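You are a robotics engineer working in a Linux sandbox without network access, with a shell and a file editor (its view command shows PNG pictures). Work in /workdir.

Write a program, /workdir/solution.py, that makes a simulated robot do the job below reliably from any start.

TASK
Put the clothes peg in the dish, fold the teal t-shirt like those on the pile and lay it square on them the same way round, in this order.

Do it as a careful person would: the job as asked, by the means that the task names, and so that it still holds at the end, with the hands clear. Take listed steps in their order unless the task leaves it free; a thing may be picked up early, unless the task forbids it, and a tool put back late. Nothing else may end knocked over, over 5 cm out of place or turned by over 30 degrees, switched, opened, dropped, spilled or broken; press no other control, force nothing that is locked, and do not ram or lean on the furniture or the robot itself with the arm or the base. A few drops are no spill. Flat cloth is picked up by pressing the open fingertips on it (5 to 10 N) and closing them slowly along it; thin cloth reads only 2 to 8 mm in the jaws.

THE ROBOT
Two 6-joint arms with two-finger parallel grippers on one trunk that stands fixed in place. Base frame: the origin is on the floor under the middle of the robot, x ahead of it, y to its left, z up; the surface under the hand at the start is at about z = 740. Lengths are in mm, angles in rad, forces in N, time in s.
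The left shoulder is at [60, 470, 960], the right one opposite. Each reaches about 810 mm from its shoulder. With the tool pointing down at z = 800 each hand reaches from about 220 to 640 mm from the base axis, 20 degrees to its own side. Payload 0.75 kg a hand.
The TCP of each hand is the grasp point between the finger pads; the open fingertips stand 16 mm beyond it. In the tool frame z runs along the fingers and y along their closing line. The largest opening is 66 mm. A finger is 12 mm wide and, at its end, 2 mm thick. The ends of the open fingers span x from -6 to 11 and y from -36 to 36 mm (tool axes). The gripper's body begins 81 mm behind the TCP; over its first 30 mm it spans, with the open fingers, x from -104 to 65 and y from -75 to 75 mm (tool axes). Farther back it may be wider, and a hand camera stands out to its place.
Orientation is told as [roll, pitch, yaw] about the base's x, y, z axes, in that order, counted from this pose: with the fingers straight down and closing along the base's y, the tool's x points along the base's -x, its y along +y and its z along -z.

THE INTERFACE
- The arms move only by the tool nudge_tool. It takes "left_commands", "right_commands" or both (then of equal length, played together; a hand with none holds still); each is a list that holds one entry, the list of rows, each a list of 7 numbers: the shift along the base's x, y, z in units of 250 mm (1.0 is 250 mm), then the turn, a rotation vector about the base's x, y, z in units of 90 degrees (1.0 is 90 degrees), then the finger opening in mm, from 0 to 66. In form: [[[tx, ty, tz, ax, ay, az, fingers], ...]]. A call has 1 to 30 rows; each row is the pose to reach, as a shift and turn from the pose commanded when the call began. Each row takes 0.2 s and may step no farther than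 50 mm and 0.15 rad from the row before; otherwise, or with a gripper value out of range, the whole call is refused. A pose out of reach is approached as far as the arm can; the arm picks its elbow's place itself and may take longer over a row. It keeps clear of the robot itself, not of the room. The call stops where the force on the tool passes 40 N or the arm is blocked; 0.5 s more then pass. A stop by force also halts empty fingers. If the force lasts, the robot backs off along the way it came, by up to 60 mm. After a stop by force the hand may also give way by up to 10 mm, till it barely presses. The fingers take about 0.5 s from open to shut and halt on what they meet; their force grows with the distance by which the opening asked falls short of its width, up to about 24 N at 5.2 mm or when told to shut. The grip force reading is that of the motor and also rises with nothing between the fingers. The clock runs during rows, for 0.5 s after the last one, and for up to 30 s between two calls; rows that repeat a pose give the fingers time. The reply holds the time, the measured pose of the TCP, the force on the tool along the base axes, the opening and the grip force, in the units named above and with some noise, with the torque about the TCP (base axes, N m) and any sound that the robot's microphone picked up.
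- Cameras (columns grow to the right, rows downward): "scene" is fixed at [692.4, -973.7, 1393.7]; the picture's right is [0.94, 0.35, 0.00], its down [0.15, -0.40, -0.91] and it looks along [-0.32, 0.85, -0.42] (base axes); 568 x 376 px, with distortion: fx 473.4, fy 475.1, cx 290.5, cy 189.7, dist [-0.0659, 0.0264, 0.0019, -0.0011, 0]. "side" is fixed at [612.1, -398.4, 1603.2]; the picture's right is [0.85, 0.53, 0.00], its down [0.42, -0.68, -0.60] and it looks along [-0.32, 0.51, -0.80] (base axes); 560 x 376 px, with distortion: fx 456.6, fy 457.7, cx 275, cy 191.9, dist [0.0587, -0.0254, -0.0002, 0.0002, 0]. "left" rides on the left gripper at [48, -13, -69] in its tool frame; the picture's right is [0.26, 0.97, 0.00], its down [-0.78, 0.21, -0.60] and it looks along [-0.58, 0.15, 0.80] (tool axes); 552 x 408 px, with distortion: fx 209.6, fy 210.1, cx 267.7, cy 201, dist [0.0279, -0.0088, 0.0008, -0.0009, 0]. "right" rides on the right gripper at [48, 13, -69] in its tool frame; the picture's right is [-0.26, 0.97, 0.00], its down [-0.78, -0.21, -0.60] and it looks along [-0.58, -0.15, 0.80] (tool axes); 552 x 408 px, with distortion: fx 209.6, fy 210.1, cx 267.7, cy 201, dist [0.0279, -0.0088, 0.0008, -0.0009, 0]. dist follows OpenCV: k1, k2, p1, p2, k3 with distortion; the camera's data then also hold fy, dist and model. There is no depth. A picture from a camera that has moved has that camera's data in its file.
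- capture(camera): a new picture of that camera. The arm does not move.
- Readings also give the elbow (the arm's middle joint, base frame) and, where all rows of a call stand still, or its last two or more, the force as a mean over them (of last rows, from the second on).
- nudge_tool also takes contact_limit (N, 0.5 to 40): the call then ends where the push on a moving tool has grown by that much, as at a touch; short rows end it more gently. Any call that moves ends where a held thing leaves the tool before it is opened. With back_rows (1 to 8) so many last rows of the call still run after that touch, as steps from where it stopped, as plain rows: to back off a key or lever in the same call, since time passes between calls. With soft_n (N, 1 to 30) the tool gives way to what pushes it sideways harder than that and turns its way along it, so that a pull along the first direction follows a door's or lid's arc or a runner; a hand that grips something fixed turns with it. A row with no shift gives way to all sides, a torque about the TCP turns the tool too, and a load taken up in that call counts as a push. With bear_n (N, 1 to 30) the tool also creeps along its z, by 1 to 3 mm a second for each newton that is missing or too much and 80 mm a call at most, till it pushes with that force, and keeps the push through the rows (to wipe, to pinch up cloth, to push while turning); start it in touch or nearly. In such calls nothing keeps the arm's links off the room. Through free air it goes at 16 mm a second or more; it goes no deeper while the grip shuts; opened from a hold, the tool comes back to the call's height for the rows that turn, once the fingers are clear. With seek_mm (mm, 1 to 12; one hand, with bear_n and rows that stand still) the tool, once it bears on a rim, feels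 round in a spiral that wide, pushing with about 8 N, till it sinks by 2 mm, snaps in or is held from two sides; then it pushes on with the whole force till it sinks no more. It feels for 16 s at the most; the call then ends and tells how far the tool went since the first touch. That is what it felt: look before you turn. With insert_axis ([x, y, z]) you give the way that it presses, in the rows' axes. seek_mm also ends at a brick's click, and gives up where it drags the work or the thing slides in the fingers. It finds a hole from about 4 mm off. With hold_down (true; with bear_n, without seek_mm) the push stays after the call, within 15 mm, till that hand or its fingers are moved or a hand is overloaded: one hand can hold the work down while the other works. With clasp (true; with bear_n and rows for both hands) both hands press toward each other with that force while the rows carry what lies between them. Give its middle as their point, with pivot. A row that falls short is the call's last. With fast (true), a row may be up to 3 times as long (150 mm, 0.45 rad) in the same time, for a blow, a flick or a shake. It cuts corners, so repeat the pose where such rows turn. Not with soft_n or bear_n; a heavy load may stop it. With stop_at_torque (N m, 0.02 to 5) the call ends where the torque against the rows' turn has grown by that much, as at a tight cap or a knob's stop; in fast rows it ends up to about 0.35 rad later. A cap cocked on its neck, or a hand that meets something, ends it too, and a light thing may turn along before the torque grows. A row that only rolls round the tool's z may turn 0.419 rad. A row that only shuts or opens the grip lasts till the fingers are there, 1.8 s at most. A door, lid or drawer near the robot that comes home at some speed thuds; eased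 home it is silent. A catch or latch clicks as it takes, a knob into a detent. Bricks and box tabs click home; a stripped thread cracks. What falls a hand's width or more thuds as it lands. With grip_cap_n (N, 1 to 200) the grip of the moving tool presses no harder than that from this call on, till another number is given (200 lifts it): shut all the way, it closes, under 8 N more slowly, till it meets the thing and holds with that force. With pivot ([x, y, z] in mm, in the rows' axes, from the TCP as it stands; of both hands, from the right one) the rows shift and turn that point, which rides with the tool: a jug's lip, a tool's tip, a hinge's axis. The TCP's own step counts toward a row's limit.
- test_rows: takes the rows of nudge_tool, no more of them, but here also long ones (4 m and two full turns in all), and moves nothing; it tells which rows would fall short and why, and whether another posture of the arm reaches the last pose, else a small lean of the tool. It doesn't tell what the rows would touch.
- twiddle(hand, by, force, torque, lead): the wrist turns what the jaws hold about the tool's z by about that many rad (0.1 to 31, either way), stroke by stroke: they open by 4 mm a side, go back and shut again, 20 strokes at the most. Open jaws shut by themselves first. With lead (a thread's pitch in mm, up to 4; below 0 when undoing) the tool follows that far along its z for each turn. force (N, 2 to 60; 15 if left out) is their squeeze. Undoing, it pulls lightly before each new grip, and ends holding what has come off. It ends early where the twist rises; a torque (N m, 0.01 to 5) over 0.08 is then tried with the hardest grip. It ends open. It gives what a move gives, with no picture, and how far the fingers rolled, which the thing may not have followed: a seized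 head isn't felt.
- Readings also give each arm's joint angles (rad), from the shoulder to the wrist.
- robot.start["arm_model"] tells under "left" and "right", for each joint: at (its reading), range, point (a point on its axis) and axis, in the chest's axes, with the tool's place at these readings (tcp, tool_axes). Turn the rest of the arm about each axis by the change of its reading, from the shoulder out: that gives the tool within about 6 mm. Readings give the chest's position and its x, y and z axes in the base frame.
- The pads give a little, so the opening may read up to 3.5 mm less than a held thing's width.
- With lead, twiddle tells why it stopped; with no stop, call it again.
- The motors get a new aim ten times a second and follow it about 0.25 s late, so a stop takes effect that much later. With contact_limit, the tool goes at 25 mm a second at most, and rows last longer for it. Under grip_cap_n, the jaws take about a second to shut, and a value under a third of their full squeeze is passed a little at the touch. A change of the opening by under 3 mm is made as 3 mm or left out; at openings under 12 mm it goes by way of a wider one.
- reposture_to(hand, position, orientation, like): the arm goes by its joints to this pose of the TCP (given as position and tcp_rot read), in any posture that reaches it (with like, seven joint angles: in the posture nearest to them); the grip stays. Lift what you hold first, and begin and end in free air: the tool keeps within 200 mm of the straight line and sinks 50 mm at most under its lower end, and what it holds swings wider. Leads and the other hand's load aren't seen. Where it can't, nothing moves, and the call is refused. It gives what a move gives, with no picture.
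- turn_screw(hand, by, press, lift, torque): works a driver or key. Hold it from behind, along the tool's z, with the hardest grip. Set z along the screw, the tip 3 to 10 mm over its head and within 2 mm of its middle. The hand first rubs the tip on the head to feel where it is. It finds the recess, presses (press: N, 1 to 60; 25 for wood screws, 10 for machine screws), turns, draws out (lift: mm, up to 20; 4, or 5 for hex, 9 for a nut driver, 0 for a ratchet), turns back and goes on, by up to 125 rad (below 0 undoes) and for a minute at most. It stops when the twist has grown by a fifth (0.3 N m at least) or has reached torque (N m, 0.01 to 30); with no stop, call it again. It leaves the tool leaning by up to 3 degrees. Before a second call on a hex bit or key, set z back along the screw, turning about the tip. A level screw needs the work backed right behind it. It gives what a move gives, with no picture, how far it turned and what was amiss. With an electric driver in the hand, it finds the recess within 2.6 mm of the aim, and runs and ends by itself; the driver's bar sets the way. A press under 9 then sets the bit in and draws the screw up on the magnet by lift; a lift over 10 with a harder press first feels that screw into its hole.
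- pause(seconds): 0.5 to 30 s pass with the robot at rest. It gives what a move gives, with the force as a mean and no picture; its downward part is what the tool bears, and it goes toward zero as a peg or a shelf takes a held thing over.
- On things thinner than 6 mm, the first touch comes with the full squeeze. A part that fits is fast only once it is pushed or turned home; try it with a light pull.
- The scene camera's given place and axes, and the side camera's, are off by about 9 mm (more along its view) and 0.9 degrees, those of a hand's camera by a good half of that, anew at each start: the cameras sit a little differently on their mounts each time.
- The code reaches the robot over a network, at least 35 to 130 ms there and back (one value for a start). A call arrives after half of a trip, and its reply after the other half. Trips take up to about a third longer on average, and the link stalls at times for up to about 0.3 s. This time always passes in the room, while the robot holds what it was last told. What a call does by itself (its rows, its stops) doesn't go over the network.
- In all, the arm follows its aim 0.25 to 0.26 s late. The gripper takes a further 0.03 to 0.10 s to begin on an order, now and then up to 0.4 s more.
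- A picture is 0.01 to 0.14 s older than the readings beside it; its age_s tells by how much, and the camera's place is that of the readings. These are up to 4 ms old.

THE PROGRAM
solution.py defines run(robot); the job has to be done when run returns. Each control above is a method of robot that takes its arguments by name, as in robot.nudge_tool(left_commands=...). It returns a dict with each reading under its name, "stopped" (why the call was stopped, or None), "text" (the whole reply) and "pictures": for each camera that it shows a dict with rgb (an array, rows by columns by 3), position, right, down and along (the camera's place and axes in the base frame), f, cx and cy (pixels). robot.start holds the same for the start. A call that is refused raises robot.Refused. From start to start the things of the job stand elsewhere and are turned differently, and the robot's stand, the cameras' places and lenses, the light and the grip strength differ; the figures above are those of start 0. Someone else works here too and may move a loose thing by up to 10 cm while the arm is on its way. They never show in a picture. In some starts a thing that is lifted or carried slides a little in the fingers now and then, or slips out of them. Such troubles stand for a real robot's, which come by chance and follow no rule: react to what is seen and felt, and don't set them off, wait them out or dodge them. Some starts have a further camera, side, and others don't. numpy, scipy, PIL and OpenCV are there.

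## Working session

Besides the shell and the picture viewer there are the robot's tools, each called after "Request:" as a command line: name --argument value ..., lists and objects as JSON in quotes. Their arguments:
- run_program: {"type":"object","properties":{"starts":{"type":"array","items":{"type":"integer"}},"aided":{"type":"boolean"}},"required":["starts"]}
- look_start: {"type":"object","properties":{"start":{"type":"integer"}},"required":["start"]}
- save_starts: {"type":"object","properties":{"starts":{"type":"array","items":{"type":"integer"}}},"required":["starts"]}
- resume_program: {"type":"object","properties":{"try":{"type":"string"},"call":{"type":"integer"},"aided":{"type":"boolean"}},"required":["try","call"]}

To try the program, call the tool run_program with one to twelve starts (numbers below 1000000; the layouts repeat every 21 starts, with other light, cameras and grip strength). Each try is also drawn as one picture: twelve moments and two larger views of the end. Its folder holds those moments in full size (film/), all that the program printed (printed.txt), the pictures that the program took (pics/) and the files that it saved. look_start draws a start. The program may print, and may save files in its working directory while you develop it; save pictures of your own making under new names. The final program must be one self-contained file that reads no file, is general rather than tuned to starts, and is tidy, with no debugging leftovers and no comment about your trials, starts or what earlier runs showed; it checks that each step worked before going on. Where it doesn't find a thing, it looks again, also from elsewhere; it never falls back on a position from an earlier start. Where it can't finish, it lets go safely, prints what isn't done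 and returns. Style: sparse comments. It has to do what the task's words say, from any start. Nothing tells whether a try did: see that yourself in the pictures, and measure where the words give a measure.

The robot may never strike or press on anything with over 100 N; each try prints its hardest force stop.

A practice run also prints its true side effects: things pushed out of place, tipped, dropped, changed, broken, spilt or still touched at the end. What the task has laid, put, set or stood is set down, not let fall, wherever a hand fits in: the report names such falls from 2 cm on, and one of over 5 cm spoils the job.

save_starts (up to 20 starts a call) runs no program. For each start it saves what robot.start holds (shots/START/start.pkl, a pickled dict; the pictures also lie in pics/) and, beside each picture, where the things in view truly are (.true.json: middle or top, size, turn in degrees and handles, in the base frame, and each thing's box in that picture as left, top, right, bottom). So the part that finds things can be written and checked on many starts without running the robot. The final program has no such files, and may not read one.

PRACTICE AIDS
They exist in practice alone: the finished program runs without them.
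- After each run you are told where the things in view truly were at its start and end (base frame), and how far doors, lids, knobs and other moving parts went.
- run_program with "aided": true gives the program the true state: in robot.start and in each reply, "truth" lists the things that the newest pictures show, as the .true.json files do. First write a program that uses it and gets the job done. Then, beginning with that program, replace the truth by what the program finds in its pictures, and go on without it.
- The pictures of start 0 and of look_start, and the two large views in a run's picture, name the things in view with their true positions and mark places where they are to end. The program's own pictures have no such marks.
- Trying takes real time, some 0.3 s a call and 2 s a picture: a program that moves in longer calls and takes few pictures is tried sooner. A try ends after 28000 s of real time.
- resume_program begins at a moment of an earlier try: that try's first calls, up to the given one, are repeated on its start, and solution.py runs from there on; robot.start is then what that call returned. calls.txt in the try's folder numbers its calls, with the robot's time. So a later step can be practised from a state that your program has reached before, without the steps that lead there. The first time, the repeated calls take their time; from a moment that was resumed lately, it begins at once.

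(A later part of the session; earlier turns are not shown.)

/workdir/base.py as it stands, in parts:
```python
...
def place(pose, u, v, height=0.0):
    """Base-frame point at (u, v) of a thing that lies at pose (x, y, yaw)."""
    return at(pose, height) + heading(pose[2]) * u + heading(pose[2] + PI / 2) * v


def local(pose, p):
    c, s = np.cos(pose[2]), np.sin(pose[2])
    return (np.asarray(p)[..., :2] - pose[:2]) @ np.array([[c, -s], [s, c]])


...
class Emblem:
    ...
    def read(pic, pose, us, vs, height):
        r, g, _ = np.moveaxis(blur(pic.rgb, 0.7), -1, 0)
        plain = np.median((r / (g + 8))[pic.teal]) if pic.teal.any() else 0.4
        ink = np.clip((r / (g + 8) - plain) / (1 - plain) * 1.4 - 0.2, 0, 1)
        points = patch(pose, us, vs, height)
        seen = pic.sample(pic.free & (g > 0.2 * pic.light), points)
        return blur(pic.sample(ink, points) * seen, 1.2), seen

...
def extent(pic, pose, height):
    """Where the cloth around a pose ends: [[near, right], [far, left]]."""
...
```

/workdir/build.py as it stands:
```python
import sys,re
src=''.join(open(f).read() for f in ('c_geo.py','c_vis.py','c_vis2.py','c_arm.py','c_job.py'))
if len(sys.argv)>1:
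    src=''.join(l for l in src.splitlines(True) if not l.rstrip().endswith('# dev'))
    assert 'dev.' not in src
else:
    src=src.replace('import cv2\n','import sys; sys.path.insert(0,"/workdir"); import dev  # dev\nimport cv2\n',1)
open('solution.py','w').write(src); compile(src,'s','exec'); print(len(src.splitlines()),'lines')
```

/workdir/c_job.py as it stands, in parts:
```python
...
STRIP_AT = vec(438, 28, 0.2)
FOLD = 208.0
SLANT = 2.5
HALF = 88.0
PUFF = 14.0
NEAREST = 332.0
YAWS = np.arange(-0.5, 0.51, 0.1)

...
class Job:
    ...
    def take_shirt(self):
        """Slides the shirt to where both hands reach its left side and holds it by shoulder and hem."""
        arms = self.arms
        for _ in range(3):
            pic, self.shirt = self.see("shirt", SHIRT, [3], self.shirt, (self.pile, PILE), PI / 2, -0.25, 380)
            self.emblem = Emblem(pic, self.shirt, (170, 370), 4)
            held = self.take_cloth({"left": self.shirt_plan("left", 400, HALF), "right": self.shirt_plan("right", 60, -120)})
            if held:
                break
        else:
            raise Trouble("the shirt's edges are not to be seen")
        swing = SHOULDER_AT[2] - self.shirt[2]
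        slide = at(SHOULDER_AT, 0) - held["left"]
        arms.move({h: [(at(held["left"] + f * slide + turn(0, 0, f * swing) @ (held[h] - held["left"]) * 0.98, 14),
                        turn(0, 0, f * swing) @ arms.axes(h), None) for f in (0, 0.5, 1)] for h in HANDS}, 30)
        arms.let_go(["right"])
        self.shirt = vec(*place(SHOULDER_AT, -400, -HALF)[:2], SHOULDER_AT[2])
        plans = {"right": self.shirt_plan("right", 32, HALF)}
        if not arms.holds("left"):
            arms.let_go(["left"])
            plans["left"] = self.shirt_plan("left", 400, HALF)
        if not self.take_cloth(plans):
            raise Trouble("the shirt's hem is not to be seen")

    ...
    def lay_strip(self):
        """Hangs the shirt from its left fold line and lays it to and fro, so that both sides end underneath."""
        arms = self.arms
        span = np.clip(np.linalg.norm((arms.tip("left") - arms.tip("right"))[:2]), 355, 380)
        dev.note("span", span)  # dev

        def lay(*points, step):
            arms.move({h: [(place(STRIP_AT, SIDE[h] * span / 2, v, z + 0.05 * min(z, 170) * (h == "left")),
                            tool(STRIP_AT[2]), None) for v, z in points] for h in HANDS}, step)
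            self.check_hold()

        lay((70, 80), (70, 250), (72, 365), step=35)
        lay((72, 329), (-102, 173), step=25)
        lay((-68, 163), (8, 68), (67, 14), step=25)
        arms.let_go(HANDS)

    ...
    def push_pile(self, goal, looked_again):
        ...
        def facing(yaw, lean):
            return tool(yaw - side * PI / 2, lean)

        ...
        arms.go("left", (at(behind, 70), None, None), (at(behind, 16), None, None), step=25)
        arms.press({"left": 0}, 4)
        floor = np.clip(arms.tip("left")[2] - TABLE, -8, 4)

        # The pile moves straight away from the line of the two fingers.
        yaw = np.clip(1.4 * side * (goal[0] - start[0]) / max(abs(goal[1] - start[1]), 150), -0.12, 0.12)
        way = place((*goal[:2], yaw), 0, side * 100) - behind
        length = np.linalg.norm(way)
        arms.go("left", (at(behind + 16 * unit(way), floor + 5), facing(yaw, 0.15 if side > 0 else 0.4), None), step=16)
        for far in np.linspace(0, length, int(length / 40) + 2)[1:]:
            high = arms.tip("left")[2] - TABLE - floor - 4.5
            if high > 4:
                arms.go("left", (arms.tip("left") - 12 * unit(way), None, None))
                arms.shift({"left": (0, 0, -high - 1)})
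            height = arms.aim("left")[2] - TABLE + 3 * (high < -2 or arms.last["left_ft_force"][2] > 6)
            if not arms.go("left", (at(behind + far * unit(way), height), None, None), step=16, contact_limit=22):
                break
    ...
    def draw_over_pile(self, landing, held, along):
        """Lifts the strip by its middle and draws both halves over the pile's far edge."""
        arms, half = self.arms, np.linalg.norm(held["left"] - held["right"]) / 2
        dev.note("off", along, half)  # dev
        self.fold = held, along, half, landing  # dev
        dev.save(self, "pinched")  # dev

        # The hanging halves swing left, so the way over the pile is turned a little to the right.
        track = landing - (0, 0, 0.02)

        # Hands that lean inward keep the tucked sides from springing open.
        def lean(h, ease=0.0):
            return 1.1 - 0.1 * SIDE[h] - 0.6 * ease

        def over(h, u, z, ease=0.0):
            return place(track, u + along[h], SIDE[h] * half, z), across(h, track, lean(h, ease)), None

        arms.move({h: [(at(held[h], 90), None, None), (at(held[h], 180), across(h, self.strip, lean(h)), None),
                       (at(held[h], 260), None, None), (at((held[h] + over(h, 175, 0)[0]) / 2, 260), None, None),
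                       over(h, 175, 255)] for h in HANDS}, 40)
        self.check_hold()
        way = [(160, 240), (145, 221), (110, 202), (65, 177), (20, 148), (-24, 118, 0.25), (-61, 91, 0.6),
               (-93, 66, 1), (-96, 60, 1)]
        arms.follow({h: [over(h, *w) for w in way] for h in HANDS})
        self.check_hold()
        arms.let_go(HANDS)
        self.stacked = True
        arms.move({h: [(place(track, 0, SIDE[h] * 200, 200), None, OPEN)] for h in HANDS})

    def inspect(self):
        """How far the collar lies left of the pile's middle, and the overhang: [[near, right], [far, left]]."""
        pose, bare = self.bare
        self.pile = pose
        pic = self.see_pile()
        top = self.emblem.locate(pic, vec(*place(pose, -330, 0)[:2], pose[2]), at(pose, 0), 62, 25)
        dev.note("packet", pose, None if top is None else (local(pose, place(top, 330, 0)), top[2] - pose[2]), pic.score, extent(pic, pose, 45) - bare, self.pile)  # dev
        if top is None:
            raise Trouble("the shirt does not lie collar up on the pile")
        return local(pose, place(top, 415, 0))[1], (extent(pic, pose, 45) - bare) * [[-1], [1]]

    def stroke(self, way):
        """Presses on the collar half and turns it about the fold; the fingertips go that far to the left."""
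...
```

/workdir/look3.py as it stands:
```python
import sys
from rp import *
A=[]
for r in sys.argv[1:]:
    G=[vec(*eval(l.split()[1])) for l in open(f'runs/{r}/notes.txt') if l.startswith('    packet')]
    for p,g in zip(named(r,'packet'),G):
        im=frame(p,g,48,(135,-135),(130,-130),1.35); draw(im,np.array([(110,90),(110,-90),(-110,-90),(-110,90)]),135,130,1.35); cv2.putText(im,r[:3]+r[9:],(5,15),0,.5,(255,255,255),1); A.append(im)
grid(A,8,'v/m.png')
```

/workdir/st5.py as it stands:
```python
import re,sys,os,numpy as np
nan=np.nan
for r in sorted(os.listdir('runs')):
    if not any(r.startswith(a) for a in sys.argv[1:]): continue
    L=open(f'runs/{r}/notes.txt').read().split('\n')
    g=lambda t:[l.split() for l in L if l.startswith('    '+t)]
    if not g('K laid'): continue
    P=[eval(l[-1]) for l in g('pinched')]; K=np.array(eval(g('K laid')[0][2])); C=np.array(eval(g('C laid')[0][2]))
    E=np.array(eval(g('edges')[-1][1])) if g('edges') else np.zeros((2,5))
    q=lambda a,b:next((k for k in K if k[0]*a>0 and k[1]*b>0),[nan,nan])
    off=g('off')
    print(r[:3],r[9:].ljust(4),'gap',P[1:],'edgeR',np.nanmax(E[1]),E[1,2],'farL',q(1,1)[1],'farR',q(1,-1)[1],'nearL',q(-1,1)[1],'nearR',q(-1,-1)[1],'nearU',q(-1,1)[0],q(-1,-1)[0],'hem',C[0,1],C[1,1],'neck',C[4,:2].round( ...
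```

```bash
cd /workdir && cp c_job.py c_job_v29.bak && python3 - <<'E'
s=open('c_job.py').read()
def rep(a,b):
    global s
    assert s.count(a)==1,(a,s.count(a))
    s=s.replace(a,b)
rep("facing(yaw, 0.15 if side > 0 else 0.4)","facing(yaw, 0.15)")
rep("FOLD = 208.0","FOLD = 200.0")
rep("HALF = 88.0","HALF = 90.0")
rep("""        lay((70, 80), (70, 250), (72, 365), step=35)
        lay((72, 329), (-102, 173), step=25)
        lay((-68, 163), (8, 68), (67, 14), step=25)
""","""        lay((70, 80), (70, 250), (72, 367), step=35)
        lay((72, 331), (-99, 179), step=25)
        lay((-65, 169), (13, 71), (74, 14), step=25)
""")
rep("(-93, 66, 1), (-96, 60, 1)]","(-91, 66, 1), (-94, 60, 1)]")
rep("""        return local(pose, place(top, 415, 0))[1], (extent(pic, pose, 45) - bare) * [[-1], [1]]
""","""        ends = extent(pic, pose, 45)
        # The fold stands higher than the other edges.
        ends[0, 0] = extent(pic, pose, 75)[0, 0]
        return local(pose, place(top, 415, 0))[1] + CREEP, (ends - bare) * [[-1], [1]]
""")
rep("""        for _ in range(3):
            if abs(off) > 10:
                self.stroke(np.clip(-1.2 * off, -28, 28))
""","""        way = -np.sign(off)
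        for _ in range(2):
            if -way * off > 16:
                self.stroke(way * min(abs(off), 28))
""")
rep("PUFF = 14.0\n","PUFF = 14.0\nCREEP = 5.0\n")
open('c_job.py','w').write(s)
E
python3 build.py && cp solution.py base.py
```

```text
1282 lines
```

Request:
run_program --starts '[127,163,170,171,174,181,185,190]' --aided true

```text
start 127: the program ran to its end; ended at 202 s after 116 calls; force stops 0; side effects: none; picture: runs/033_start127/film.png
truly, at the start (base frame, mm): clothes peg middle [304.0, -147.0, 748.0], turned 124.0 degrees; class dish top [495.0, 460.0, 745.0], turned -90.0 degrees; teal t-shirt middle [418.0, 90.0, 742.0], its own corners (two of the hem, then the upper outer ends) [[187.0, 256.0, 742.0], [187.0, -77.0, 742.0], [533.0, -163.0, 743.0], [533.0, 342.0, 743.0]], the middle of its top edge [621.0, 90.0, 742.0], 100% lying open; folded teal t-shirt middle [309.0, 442.0, 771.0], turned -86.0 degrees; folded teal t-shirt middle [310.0, 447.0, 750.0], turned -89.0 degrees; napkin middle [390.0, -330.0, 755.0], its own corners [[386.0, -238.0, 741.0], [346.0, -324.0, 741.0], [384.0, -487.0, 741.0], [519.0, -301.0, 741.0]], 31% lying open; dish middle [495.0, 460.0, 755.0], turned -90.0 degrees
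truly, at the end (base frame, mm): clothes peg middle [485.0, 462.0, 753.0], turned 92.0 degrees; class dish top [492.0, 460.0, 745.0], turned -88.0 degrees; teal t-shirt middle [304.0, 452.0, 797.0], its own corners (two of the hem, then the upper outer ends) [[378.0, 492.0, 788.0], [376.0, 439.0, 790.0], [342.0, 460.0, 789.0], [377.0, 431.0, 797.0]], the middle of its top edge [428.0, 462.0, 783.0], 29% lying open; napkin middle [390.0, -330.0, 755.0], its own corners [[386.0, -238.0, 741.0], [346.0, -324.0, 741.0], [384.0, -487.0, 741.0], [519.0, -301.0, 741.0]], 31% lying open; flavour card middle [205.0, -410.0, 773.0], turned -90.0 degrees; iced petit four middle [227.0, -530.0, 764.0], turned -96.0 degrees; folded teal t-shirt middle [321.0, 445.0, 771.0], turned -89.0 degrees; folded teal t-shirt middle [322.0, 441.0, 750.0], turned -89.0 degrees; iced petit four middle [227.0, -607.0, 763.0], turned -92.0 degrees; dish middle [492.0, 460.0, 755.0], turned -88.0 degrees; sample plate middle [227.0, -645.0, 743.0], turned -90.0 degrees; door lever middle [-11.0, 672.0, 1021.0], turned to -0.0 degrees (shut 0.0, open 40.0); iced petit four middle [227.0, -684.0, 763.0], turned -86.0 degrees
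truly, parts that move: door lever turns from 0 (shut) to 40 (open) degrees: -0 at the start, -0 to -0 on the way, -0 at the end

start 163: the program ran to its end; ended at 218 s after 119 calls; force stops 0; side effects: none; picture: runs/033_start163/film.png
truly, at the start (base frame, mm): clothes peg middle [314.0, -108.0, 748.0], turned 164.0 degrees; class dish top [545.0, 460.0, 745.0], turned -90.0 degrees; teal t-shirt middle [468.0, 90.0, 742.0], its own corners (two of the hem, then the upper outer ends) [[237.0, 256.0, 742.0], [237.0, -77.0, 742.0], [583.0, -163.0, 743.0], [583.0, 342.0, 743.0]], the middle of its top edge [671.0, 90.0, 742.0], 100% lying open; folded teal t-shirt middle [351.0, 454.0, 771.0], turned -91.0 degrees; folded teal t-shirt middle [349.0, 456.0, 750.0], turned -93.0 degrees; dish middle [545.0, 460.0, 755.0], turned -90.0 degrees
truly, at the end (base frame, mm): clothes peg middle [541.0, 460.0, 753.0], turned 91.0 degrees; class dish top [545.0, 460.0, 745.0], turned -89.0 degrees; teal t-shirt middle [332.0, 467.0, 795.0], its own corners (two of the hem, then the upper outer ends) [[408.0, 518.0, 786.0], [412.0, 429.0, 786.0], [391.0, 468.0, 788.0], [398.0, 438.0, 802.0]], the middle of its top edge [452.0, 458.0, 783.0], 30% lying open; flavour card middle [255.0, -410.0, 773.0], turned -90.0 degrees; napkin middle [440.0, -330.0, 755.0], its own corners [[436.0, -238.0, 741.0], [396.0, -324.0, 741.0], [434.0, -487.0, 741.0], [569.0, -301.0, 741.0]], 31% lying open; iced petit four middle [277.0, -530.0, 764.0], turned -96.0 degrees; folded teal t-shirt middle [345.0, 456.0, 771.0], turned -91.0 degrees; folded teal t-shirt middle [345.0, 450.0, 750.0], turned -91.0 degrees; iced petit four middle [277.0, -607.0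, 763.0], turned -92.0 degrees; dish middle [545.0, 460.0, 755.0], turned -89.0 degrees; door lever middle [39.0, 672.0, 1021.0], turned to -0.0 degrees (shut 0.0, open 40.0); sample plate middle [277.0, -645.0, 743.0], turned -90.0 degrees; iced petit four middle [277.0, -684.0, 763.0], turned -86.0 degrees
truly, parts that move: door lever turns from 0 (shut) to 40 (open) degrees: -0 at the start, -0 to -0 on the way, -0 at the end

start 170: the program ran to its end; ended at 245 s after 138 calls; force stops 0; side effects: none; picture: runs/033_start170/film.png
truly, at the start (base frame, mm): clothes peg middle [289.0, -187.0, 748.0], turned 62.0 degrees; class dish top [545.0, 560.0, 745.0], turned -90.0 degrees; teal t-shirt middle [468.0, 190.0, 742.0], its own corners (two of the hem, then the upper outer ends) [[237.0, 356.0, 742.0], [237.0, 23.0, 742.0], [583.0, -63.0, 743.0], [583.0, 442.0, 743.0]], the middle of its top edge [671.0, 190.0, 742.0], 100% lying open; folded teal t-shirt middle [354.0, 548.0, 771.0], turned -87.0 degrees; napkin middle [440.0, -230.0, 755.0], its own corners [[436.0, -138.0, 741.0], [396.0, -224.0, 741.0], [434.0, -387.0, 741.0], [569.0, -201.0, 741.0]], 31% lying open; folded teal t-shirt middle [354.0, 553.0, 750.0], turned -90.0 degrees; flavour card middle [255.0, -310.0, 773.0], turned -90.0 degrees; dish middle [545.0, 560.0, 755.0], turned -90.0 degrees
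truly, at the end (base frame, mm): clothes peg middle [544.0, 563.0, 753.0], turned 89.0 degrees; class dish top [547.0, 560.0, 745.0], turned -90.0 degrees; teal t-shirt middle [331.0, 537.0, 797.0], its own corners (two of the hem, then the upper outer ends) [[409.0, 580.0, 788.0], [422.0, 507.0, 786.0], [396.0, 543.0, 788.0], [391.0, 541.0, 799.0]], the middle of its top edge [446.0, 564.0, 783.0], 29% lying open; flavour card middle [255.0, -310.0, 773.0], turned -90.0 degrees; iced petit four middle [277.0, -430.0, 764.0], turned -96.0 degrees; napkin middle [440.0, -230.0, 755.0], its own corners [[438.0, -139.0, 741.0], [396.0, -224.0, 741.0], [434.0, -387.0, 741.0], [569.0, -201.0, 741.0]], 31% lying open; iced petit four middle [277.0, -507.0, 763.0], turned -92.0 degrees; folded teal t-shirt middle [345.0, 539.0, 771.0], turned -82.0 degrees; sample plate middle [277.0, -545.0, 743.0], turned -90.0 degrees; iced petit four middle [277.0, -584.0, 763.0], turned -86.0 degrees; folded teal t-shirt middle [348.0, 539.0, 750.0], turned -83.0 degrees; dish middle [547.0, 560.0, 755.0], turned -90.0 degrees; iced petit four middle [277.0, -661.0, 763.0], turned -87.0 degrees; door lever middle [39.0, 772.0, 1021.0], turned to -0.0 degrees (shut 0.0, open 40.0)
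truly, parts that move: door lever turns from 0 (shut) to 40 (open) degrees: -0 at the start, -0 to -0 on the way, -0 at the end

start 171: the program ran to its end; ended at 265 s after 149 calls; force stops 0; side effects: none; picture: runs/033_start171/film.png
truly, at the start (base frame, mm): clothes peg middle [244.0, -123.0, 748.0], turned 8.0 degrees; class dish top [495.0, 510.0, 745.0], turned -90.0 degrees; teal t-shirt middle [418.0, 140.0, 742.0], its own corners (two of the hem, then the upper outer ends) [[187.0, 306.0, 742.0], [187.0, -27.0, 742.0], [533.0, -113.0, 743.0], [533.0, 392.0, 743.0]], the middle of its top edge [621.0, 140.0, 742.0], 100% lying open; folded teal t-shirt middle [309.0, 528.0, 771.0], turned -93.0 degrees; dish middle [495.0, 510.0, 755.0], turned -90.0 degrees; folded teal t-shirt middle [307.0, 528.0, 750.0], turned -96.0 degrees; napkin middle [390.0, -280.0, 755.0], its own corners [[386.0, -188.0, 741.0], [346.0, -274.0, 741.0], [384.0, -437.0, 741.0], [519.0, -251.0, 741.0]], 31% lying open
truly, at the end (base frame, mm): clothes peg middle [498.0, 508.0, 753.0], turned -91.0 degrees; class dish top [495.0, 510.0, 745.0], turned -90.0 degrees; teal t-shirt middle [293.0, 534.0, 797.0], its own corners (two of the hem, then the upper outer ends) [[337.0, 559.0, 785.0], [353.0, 515.0, 785.0], [360.0, 575.0, 783.0], [366.0, 503.0, 789.0]], the middle of its top edge [421.0, 557.0, 783.0], 31% lying open; napkin middle [390.0, -280.0, 755.0], its own corners [[386.0, -188.0, 741.0], [346.0, -274.0, 741.0], [384.0, -437.0, 741.0], [519.0, -251.0, 741.0]], 31% lying open; flavour card middle [205.0, -360.0, 773.0], turned -90.0 degrees; iced petit four middle [227.0, -480.0, 764.0], turned -96.0 degrees; folded teal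 t-shirt middle [306.0, 537.0, 771.0], turned -81.0 degrees; iced petit four middle [227.0, -557.0, 763.0], turned -92.0 degrees; folded teal t-shirt middle [311.0, 533.0, 750.0], turned -85.0 degrees; dish middle [495.0, 510.0, 755.0], turned -90.0 degrees; sample plate middle [227.0, -595.0, 743.0], turned -90.0 degrees; iced petit four middle [227.0, -634.0, 763.0], turned -86.0 degrees; door lever middle [-11.0, 722.0, 1021.0], turned to -0.0 degrees (shut 0.0, open 40.0); leaflet middle [668.0, -560.0, 873.0], turned -90.0 degrees
truly, parts that move: door lever turns from 0 (shut) to 40 (open) degrees: -0 at the start, -0 to -0 on the way, -0 at the end

start 174: the program ran to its end; ended at 216 s after 133 calls; force stops 0; side effects: none; picture: runs/033_start174/film.png
truly, at the start (base frame, mm): clothes peg middle [315.0, -189.0, 748.0], turned -23.0 degrees; class dish top [545.0, 460.0, 745.0], turned -90.0 degrees; teal t-shirt middle [468.0, 90.0, 742.0], its own corners (two of the hem, then the upper outer ends) [[237.0, 256.0, 742.0], [237.0, -77.0, 742.0], [583.0, -163.0, 743.0], [583.0, 342.0, 743.0]], the middle of its top edge [671.0, 90.0, 742.0], 100% lying open; folded teal t-shirt middle [360.0, 428.0, 771.0], turned -90.0 degrees; folded teal t-shirt middle [359.0, 430.0, 750.0], turned -93.0 degrees; napkin middle [440.0, -330.0, 755.0], its own corners [[436.0, -238.0, 741.0], [396.0, -324.0, 741.0], [434.0, -487.0, 741.0], [569.0, -301.0, 741.0]], 31% lying open; dish middle [545.0, 460.0, 755.0], turned -90.0 degrees; flavour card middle [255.0, -410.0, 773.0], turned -90.0 degrees
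truly, at the end (base frame, mm): clothes peg middle [546.0, 461.0, 753.0], turned -92.0 degrees; class dish top [546.0, 460.0, 745.0], turned -90.0 degrees; teal t-shirt middle [327.0, 432.0, 798.0], its own corners (two of the hem, then the upper outer ends) [[390.0, 472.0, 794.0], [407.0, 437.0, 787.0], [379.0, 469.0, 792.0], [389.0, 380.0, 790.0]], the middle of its top edge [451.0, 440.0, 782.0], 28% lying open; flavour card middle [255.0, -410.0, 773.0], turned -90.0 degrees; napkin middle [440.0, -330.0, 755.0], its own corners [[436.0, -238.0, 741.0], [396.0, -324.0, 741.0], [434.0, -487.0, 741.0], [569.0, -301.0, 741.0]], 31% lying open; iced petit four middle [277.0, -530.0, 764.0], turned -96.0 degrees; folded teal t-shirt middle [337.0, 431.0, 771.0], turned -84.0 degrees; folded teal t-shirt middle [342.0, 430.0, 750.0], turned -86.0 degrees; iced petit four middle [277.0, -607.0, 763.0], turned -92.0 degrees; dish middle [546.0, 460.0, 755.0], turned -90.0 degrees; sample plate middle [277.0, -645.0, 743.0], turned -90.0 degrees; door lever middle [39.0, 672.0, 1021.0], turned to -0.0 degrees (shut 0.0, open 40.0); iced petit four middle [277.0, -684.0, 763.0], turned -86.0 degrees
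truly, parts that move: door lever turns from 0 (shut) to 40 (open) degrees: -0 at the start, -0 to -0 on the way, -0 at the end

start 181: the program ran to its end; ended at 235 s after 130 calls; force stops 0; side effects: none; picture: runs/033_start181/film.png
truly, at the start (base frame, mm): clothes peg middle [286.0, -173.0, 748.0], turned -17.0 degrees; class dish top [495.0, 460.0, 745.0], turned -90.0 degrees; teal t-shirt middle [418.0, 90.0, 742.0], its own corners (two of the hem, then the upper outer ends) [[187.0, 256.0, 742.0], [187.0, -77.0, 742.0], [533.0, -163.0, 743.0], [533.0, 342.0, 743.0]], the middle of its top edge [621.0, 90.0, 742.0], 100% lying open; folded teal t-shirt middle [310.0, 418.0, 771.0], turned -93.0 degrees; folded teal t-shirt middle [309.0, 419.0, 750.0], turned -96.0 degrees; dish middle [495.0, 460.0, 755.0], turned -90.0 degrees; napkin middle [390.0, -330.0, 755.0], its own corners [[386.0, -238.0, 741.0], [346.0, -324.0, 741.0], [384.0, -487.0, 741.0], [519.0, -301.0, 741.0]], 31% lying open
truly, at the end (base frame, mm): clothes peg middle [500.0, 456.0, 753.0], turned -89.0 degrees; class dish top [500.0, 460.0, 745.0], turned -90.0 degrees; teal t-shirt middle [295.0, 425.0, 795.0], its own corners (two of the hem, then the upper outer ends) [[352.0, 469.0, 788.0], [363.0, 375.0, 786.0], [346.0, 418.0, 785.0], [372.0, 392.0, 788.0]], the middle of its top edge [426.0, 440.0, 783.0], 31% lying open; napkin middle [390.0, -330.0, 755.0], its own corners [[386.0, -238.0, 741.0], [346.0, -324.0, 741.0], [384.0, -487.0, 741.0], [519.0, -301.0, 741.0]], 31% lying open; flavour card middle [205.0, -410.0, 773.0], turned -90.0 degrees; iced petit four middle [227.0, -530.0, 764.0], turned -96.0 degrees; folded teal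 t-shirt middle [311.0, 422.0, 771.0], turned -84.0 degrees; folded teal t-shirt middle [312.0, 422.0, 750.0], turned -84.0 degrees; iced petit four middle [227.0, -607.0, 763.0], turned -92.0 degrees; dish middle [500.0, 460.0, 755.0], turned -90.0 degrees; sample plate middle [227.0, -645.0, 743.0], turned -90.0 degrees; iced petit four middle [227.0, -684.0, 763.0], turned -86.0 degrees; door lever middle [-11.0, 672.0, 1021.0], turned to -0.0 degrees (shut 0.0, open 40.0)
truly, parts that move: door lever turns from 0 (shut) to 40 (open) degrees: -0 at the start, -0 to -0 on the way, -0 at the end

start 185: the program ran to its end; ended at 255 s after 150 calls; force stops 0; side effects: none; picture: runs/033_start185/film.png
truly, at the start (base frame, mm): clothes peg middle [385.0, -154.0, 748.0], turned -93.0 degrees; class dish top [545.0, 460.0, 745.0], turned -90.0 degrees; teal t-shirt middle [468.0, 90.0, 742.0], its own corners (two of the hem, then the upper outer ends) [[237.0, 256.0, 742.0], [237.0, -77.0, 742.0], [583.0, -163.0, 743.0], [583.0, 342.0, 743.0]], the middle of its top edge [671.0, 90.0, 742.0], 100% lying open; folded teal t-shirt middle [351.0, 416.0, 771.0], turned -89.0 degrees; folded teal t-shirt middle [349.0, 420.0, 750.0], turned -92.0 degrees; dish middle [545.0, 460.0, 755.0], turned -90.0 degrees; napkin middle [440.0, -330.0, 755.0], its own corners [[436.0, -238.0, 741.0], [396.0, -324.0, 741.0], [434.0, -487.0, 741.0], [569.0, -301.0, 741.0]], 31% lying open; flavour card middle [255.0, -410.0, 773.0], turned -90.0 degrees
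truly, at the end (base frame, mm): clothes peg middle [534.0, 457.0, 753.0], turned -89.0 degrees; class dish top [541.0, 461.0, 745.0], turned -87.0 degrees; teal t-shirt middle [349.0, 419.0, 793.0], its own corners (two of the hem, then the upper outer ends) [[425.0, 467.0, 788.0], [418.0, 363.0, 788.0], [410.0, 418.0, 787.0], [420.0, 403.0, 791.0]], the middle of its top edge [474.0, 434.0, 781.0], 33% lying open; flavour card middle [255.0, -410.0, 773.0], turned -90.0 degrees; napkin middle [440.0, -330.0, 755.0], its own corners [[436.0, -238.0, 741.0], [396.0, -324.0, 741.0], [434.0, -487.0, 741.0], [569.0, -301.0, 741.0]], 31% lying open; iced petit four middle [277.0, -530.0, 764.0], turned -96.0 degrees; folded teal t-shirt middle [358.0, 422.0, 771.0], turned -86.0 degrees; folded teal t-shirt middle [358.0, 409.0, 750.0], turned -92.0 degrees; iced petit four middle [277.0, -607.0, 763.0], turned -92.0 degrees; dish middle [541.0, 461.0, 755.0], turned -87.0 degrees; sample plate middle [277.0, -645.0, 743.0], turned -90.0 degrees; door lever middle [39.0, 672.0, 1021.0], turned to -0.0 degrees (shut 0.0, open 40.0); iced petit four middle [277.0, -684.0, 763.0], turned -86.0 degrees
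truly, parts that move: door lever turns from 0 (shut) to 40 (open) degrees: -0 at the start, -0 to -0 on the way, -0 at the end

start 190: the program ran to its end; ended at 217 s after 131 calls; force stops 0; side effects: none; picture: runs/033_start190/film.png
truly, at the start (base frame, mm): clothes peg middle [304.0, -147.0, 748.0], turned 124.0 degrees; class dish top [495.0, 460.0, 745.0], turned -90.0 degrees; teal t-shirt middle [418.0, 90.0, 742.0], its own corners (two of the hem, then the upper outer ends) [[187.0, 256.0, 742.0], [187.0, -77.0, 742.0], [533.0, -163.0, 743.0], [533.0, 342.0, 743.0]], the middle of its top edge [621.0, 90.0, 742.0], 100% lying open; folded teal t-shirt middle [309.0, 442.0, 771.0], turned -86.0 degrees; dish middle [495.0, 460.0, 755.0], turned -90.0 degrees; folded teal t-shirt middle [310.0, 447.0, 750.0], turned -89.0 degrees; napkin middle [390.0, -330.0, 755.0], its own corners [[386.0, -238.0, 741.0], [346.0, -324.0, 741.0], [384.0, -487.0, 741.0], [519.0, -301.0, 741.0]], 31% lying open
truly, at the end (base frame, mm): clothes peg middle [481.0, 461.0, 753.0], turned 91.0 degrees; class dish top [490.0, 461.0, 745.0], turned -87.0 degrees; teal t-shirt middle [322.0, 445.0, 794.0], its own corners (two of the hem, then the upper outer ends) [[413.0, 500.0, 787.0], [404.0, 382.0, 788.0], [366.0, 449.0, 786.0], [391.0, 418.0, 794.0]], the middle of its top edge [440.0, 451.0, 783.0], 30% lying open; napkin middle [390.0, -330.0, 755.0], its own corners [[386.0, -238.0, 741.0], [346.0, -324.0, 741.0], [384.0, -487.0, 741.0], [519.0, -301.0, 741.0]], 31% lying open; flavour card middle [205.0, -410.0, 773.0], turned -90.0 degrees; iced petit four middle [227.0, -530.0, 764.0], turned -96.0 degrees; folded teal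 t-shirt middle [332.0, 446.0, 771.0], turned -89.0 degrees; folded teal t-shirt middle [332.0, 442.0, 750.0], turned -89.0 degrees; iced petit four middle [227.0, -607.0, 763.0], turned -92.0 degrees; dish middle [490.0, 461.0, 755.0], turned -87.0 degrees; sample plate middle [227.0, -645.0, 743.0], turned -90.0 degrees; iced petit four middle [227.0, -684.0, 763.0], turned -86.0 degrees; door lever middle [-11.0, 672.0, 1021.0], turned to -0.0 degrees (shut 0.0, open 40.0)
truly, parts that move: door lever turns from 0 (shut) to 40 (open) degrees: -0 at the start, -0 to -0 on the way, -0 at the end
```

```bash
cd /workdir && python3 st5.py 033; for r in runs/033_*; do echo == $r; cat $r/printed.txt; grep -E "^ +(edges|packet|K laid|K patted|K end)" $r/notes.txt | cut -c1-130; done; python3 look3.py $(ls runs | grep ^033)
```

```text
033 127  gap [[4.0, 3.2], [6.0, 6.2]] edgeR 96.0 93.0 farL 106 farR -82 nearL 80 nearR -88 nearU -109 -107 hem 40.0 -13.0 neck [107.   8.] 0.06 -2.8 63
033 163  gap [[4.1, 3.7], [7.0, 7.0]] edgeR 94.0 94.0 farL 103 farR -91 nearL 90 nearR -81 nearU -110 -113 hem 55.0 -33.0 neck [107.  -5.] 1.04 -1.31 62
033 170  gap [[3.6, 3.4], [7.6, 6.1]] edgeR 96.0 93.0 farL 96 farR -94 nearL 84 nearR -94 nearU -105 -96 hem 25.0 -49.0 neck [105.   2.] -1.26 2.00 62
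033 171  gap [[3.9, 3.2], [6.6, 5.6]] edgeR 99.0 97.0 farL 90 farR -115 nearL 84 nearR -82 nearU -104 -108 hem 10.0 -36.0 neck [118.  -8.] 1.75 1.21 61
033 174  gap [[3.7, 3.1], [7.1, 6.8]] edgeR 96.0 85.0 farL 79 farR -96 nearL 74 nearR -83 nearU -103 -102 hem 31.0 -6.8 neck [114.  -7.] -0.59 1.26 57
033 181  gap [[3.6, 3.2], [6.6, 6.1]] edgeR 101.0 95.0 farL 96 farR -102 nearL 93 nearR -90 nearU -107 -105 hem 35.0 -59.0 neck [115.  -2.] -0.38 -0.49 70
033 185  gap [[3.9, 3.6], [6.9, 6.3]] edgeR 105.0 102.0 farL 102 farR -123 nearL 91 nearR -91 nearU -98 -106 hem 32.0 -70.0 neck [118.  -5.] 6.2 3.3 71
033 190  gap [[3.9, 3.5], [6.0, 6.0]] edgeR 98.0 94.0 farL 106 farR -90 nearL 87 nearR -89 nearU -106 -109 hem 55.0 -61.0 neck [108.  10.] 3.9 -2.9 65
== runs/033_start127
    edges [[89,88,88,90,nan],[96,95,93,88,87]]
    packet [324,232,0.11] [[14,1.05],0.07] 0.92 [[-24,-6.0],[14,14]] [333,233,0.16]
    K laid [[-107,-88],[106,-82],[91,106],[-109,80]] [-16,1.95] 0.29
    K end [[-106,-84],[103,-80],[87,110],[-112,84]] [-17,7.3] 0.29
== runs/033_start163
    edges [[nan,87,87,89,nan],[92,93,94,91,93]]
    packet [334,244,-0.07] [[16,-2.2],-0.02] 0.93 [[-16,-4.0],[16,16]] [343,243,-0.10]
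    K laid [[99,-91],[101,103],[-110,90],[-113,-81]] [-13,4.1] 0.30
    packet [334,244,-0.07] [[16,-2.2],-0.02] 0.93 [[-16,-4.0],[16,14]] [345,243,-0.11]
    K patted [[99,-91],[100,101],[-110,90],[-114,-81]] [-13,3.1] 0.30
    K end [[-114,-75],[99,-83],[98,111],[-112,96]] [-13,11] 0.30
== runs/033_start170
    edges [[92,92,91,91,nan],[78,89,93,92,96]]
    packet [363,249,0.01] [[18,-1.19],0.04] 0.87 [[-10,-14],[12,8.0]] [372,245,0.02]
    K laid [[-96,-94],[100,-94],[95,96],[-105,84]] [-12,-4.8] 0.29
    K end [[-96,-92],[102,-85],[90,106],[-109,86]] [-14,-0.03] 0.29
== runs/033_start171
    edges [[84,82,82,86,nan],[99,96,97,96,96]]
    packet [331,235,0.06] [[18,-4.5],-0.03] 0.94 [[-20,-22],[24,2.0]] [349,228,0.01]
    K laid [[93,-115],[113,90],[-104,84],[-108,-82]] [-11,-6.4] 0.31
    packet [331,235,0.06] [[16,2.2],0.01] 0.96 [[-26,-10],[20,12]] [347,235,0.06]
    K patted [[-107,-82],[93,-109],[113,92],[-105,83]] [-11,-4.9] 0.31
    K end [[-107,-81],[91,-107],[108,100],[-110,86]] [-13,-0.93] 0.31
== runs/033_start174
    edges [[nan,97,91,87,91],[68,78,85,90,96]]
    packet [353,235,-0.00] [[18,-9.2],0.04] 0.94 [[-10,-10],[20,-4.0]] [368,230,-0.05]
    K laid [[104,-96],[113,79],[-103,74],[-102,-83]] [-10.0,-2.2] 0.28
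    K end [[-103,-78],[103,-92],[113,83],[-103,80]] [-9.8,2.0] 0.28
== runs/033_start181
    edges [[nan,83,86,88,nan],[101,99,95,94,91]]
    packet [323,252,0.11] [[20,0.00],-0.00] 0.94 [[-22,-14],[22,12]] [341,245,0.05]
    K laid [[-105,-90],[98,-102],[113,96],[-107,93]] [-15,-1.42] 0.31
    K end [[-104,-86],[98,-95],[110,104],[-109,97]] [-16,4.7] 0.31
== runs/033_start185
    edges [[nan,85,86,87,92],[95,97,102,103,105]]
    packet [353,258,0.01] [[14,-1.79],0.01] 0.95 [[-14,-34],[20,12]] [345,234,-0.11]
    K laid [[93,-123],[108,102],[-98,91],[-106,-91]] [-7.0,-9.0] 0.33
    packet [353,258,0.01] [[14,4.4],0.03] 0.95 [[-14,-22],[16,20]] [344,243,-0.06]
    K patted [[-106,-89],[82,-118],[108,103],[-100,92]] [-6.3,-7.8] 0.32
    packet [353,258,0.01] [[14,6.8],0.06] 0.95 [[-14,-22],[16,20]] [345,243,-0.05]
    K patted [[-107,-88],[81,-118],[105,101],[-100,93]] [-7.3,-7.8] 0.32
    K end [[-108,-85],[82,-116],[106,102],[-105,95]] [-9.2,-2.4] 0.33
== runs/033_start190
    edges [[88,87,87,90,nan],[98,96,94,92,93]]
    packet [329,232,0.08] [[16,5.2],0.07] 0.89 [[-10,-8.0],[12,18]] [336,230,0.10]
    K laid [[-109,-89],[100,-90],[98,106],[-106,87]] [-11,0.96] 0.30
    packet [329,232,0.08] [[18,-3.5],0.03] 0.89 [[-12,-14],[14,12]] [335,221,0.05]
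    K patted [[-112,-91],[97,-102],[98,102],[-100,84]] [-9.5,-5.2] 0.30
    K end [[-112,-88],[98,-95],[95,108],[-104,86]] [-10,-0.83] 0.30
```

View /workdir/v/m.png

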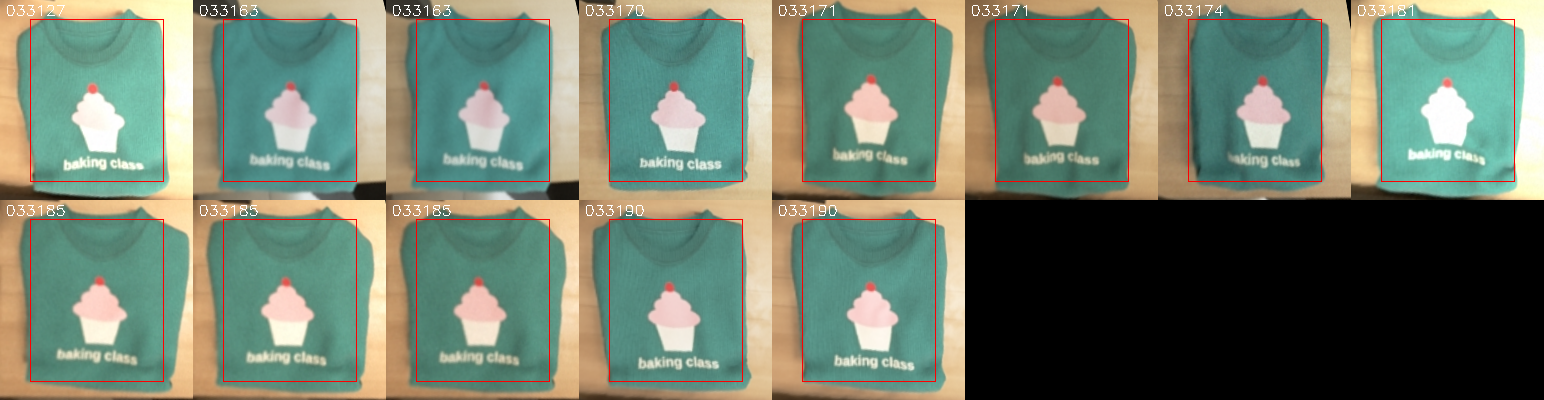

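```bash
cd /workdir && python3 - <<'E'
s=open('c_job.py').read()
def rep(a,b):
    global s
    assert s.count(a)==1,(a,s.count(a))
    s=s.replace(a,b)
rep("FOLD = 200.0","FOLD = 204.0")
rep("HALF = 90.0","HALF = 89.0")
rep("""        lay((70, 80), (70, 250), (72, 367), step=35)
        lay((72, 331), (-99, 179), step=25)
        lay((-65, 169), (13, 71), (74, 14), step=25)
""","""        lay((70, 80), (70, 250), (72, 366), step=35)
        lay((72, 330), (-102, 174), step=25)
        lay((-68, 164), (9, 69), (68, 14), step=25)
""")
rep("(-91, 66, 1), (-94, 60, 1)]","(-92, 66, 1), (-95, 60, 1)]")
open('c_job.py','w').write(s)
E
python3 build.py && cp solution.py base.py
```

```text
1282 lines
```

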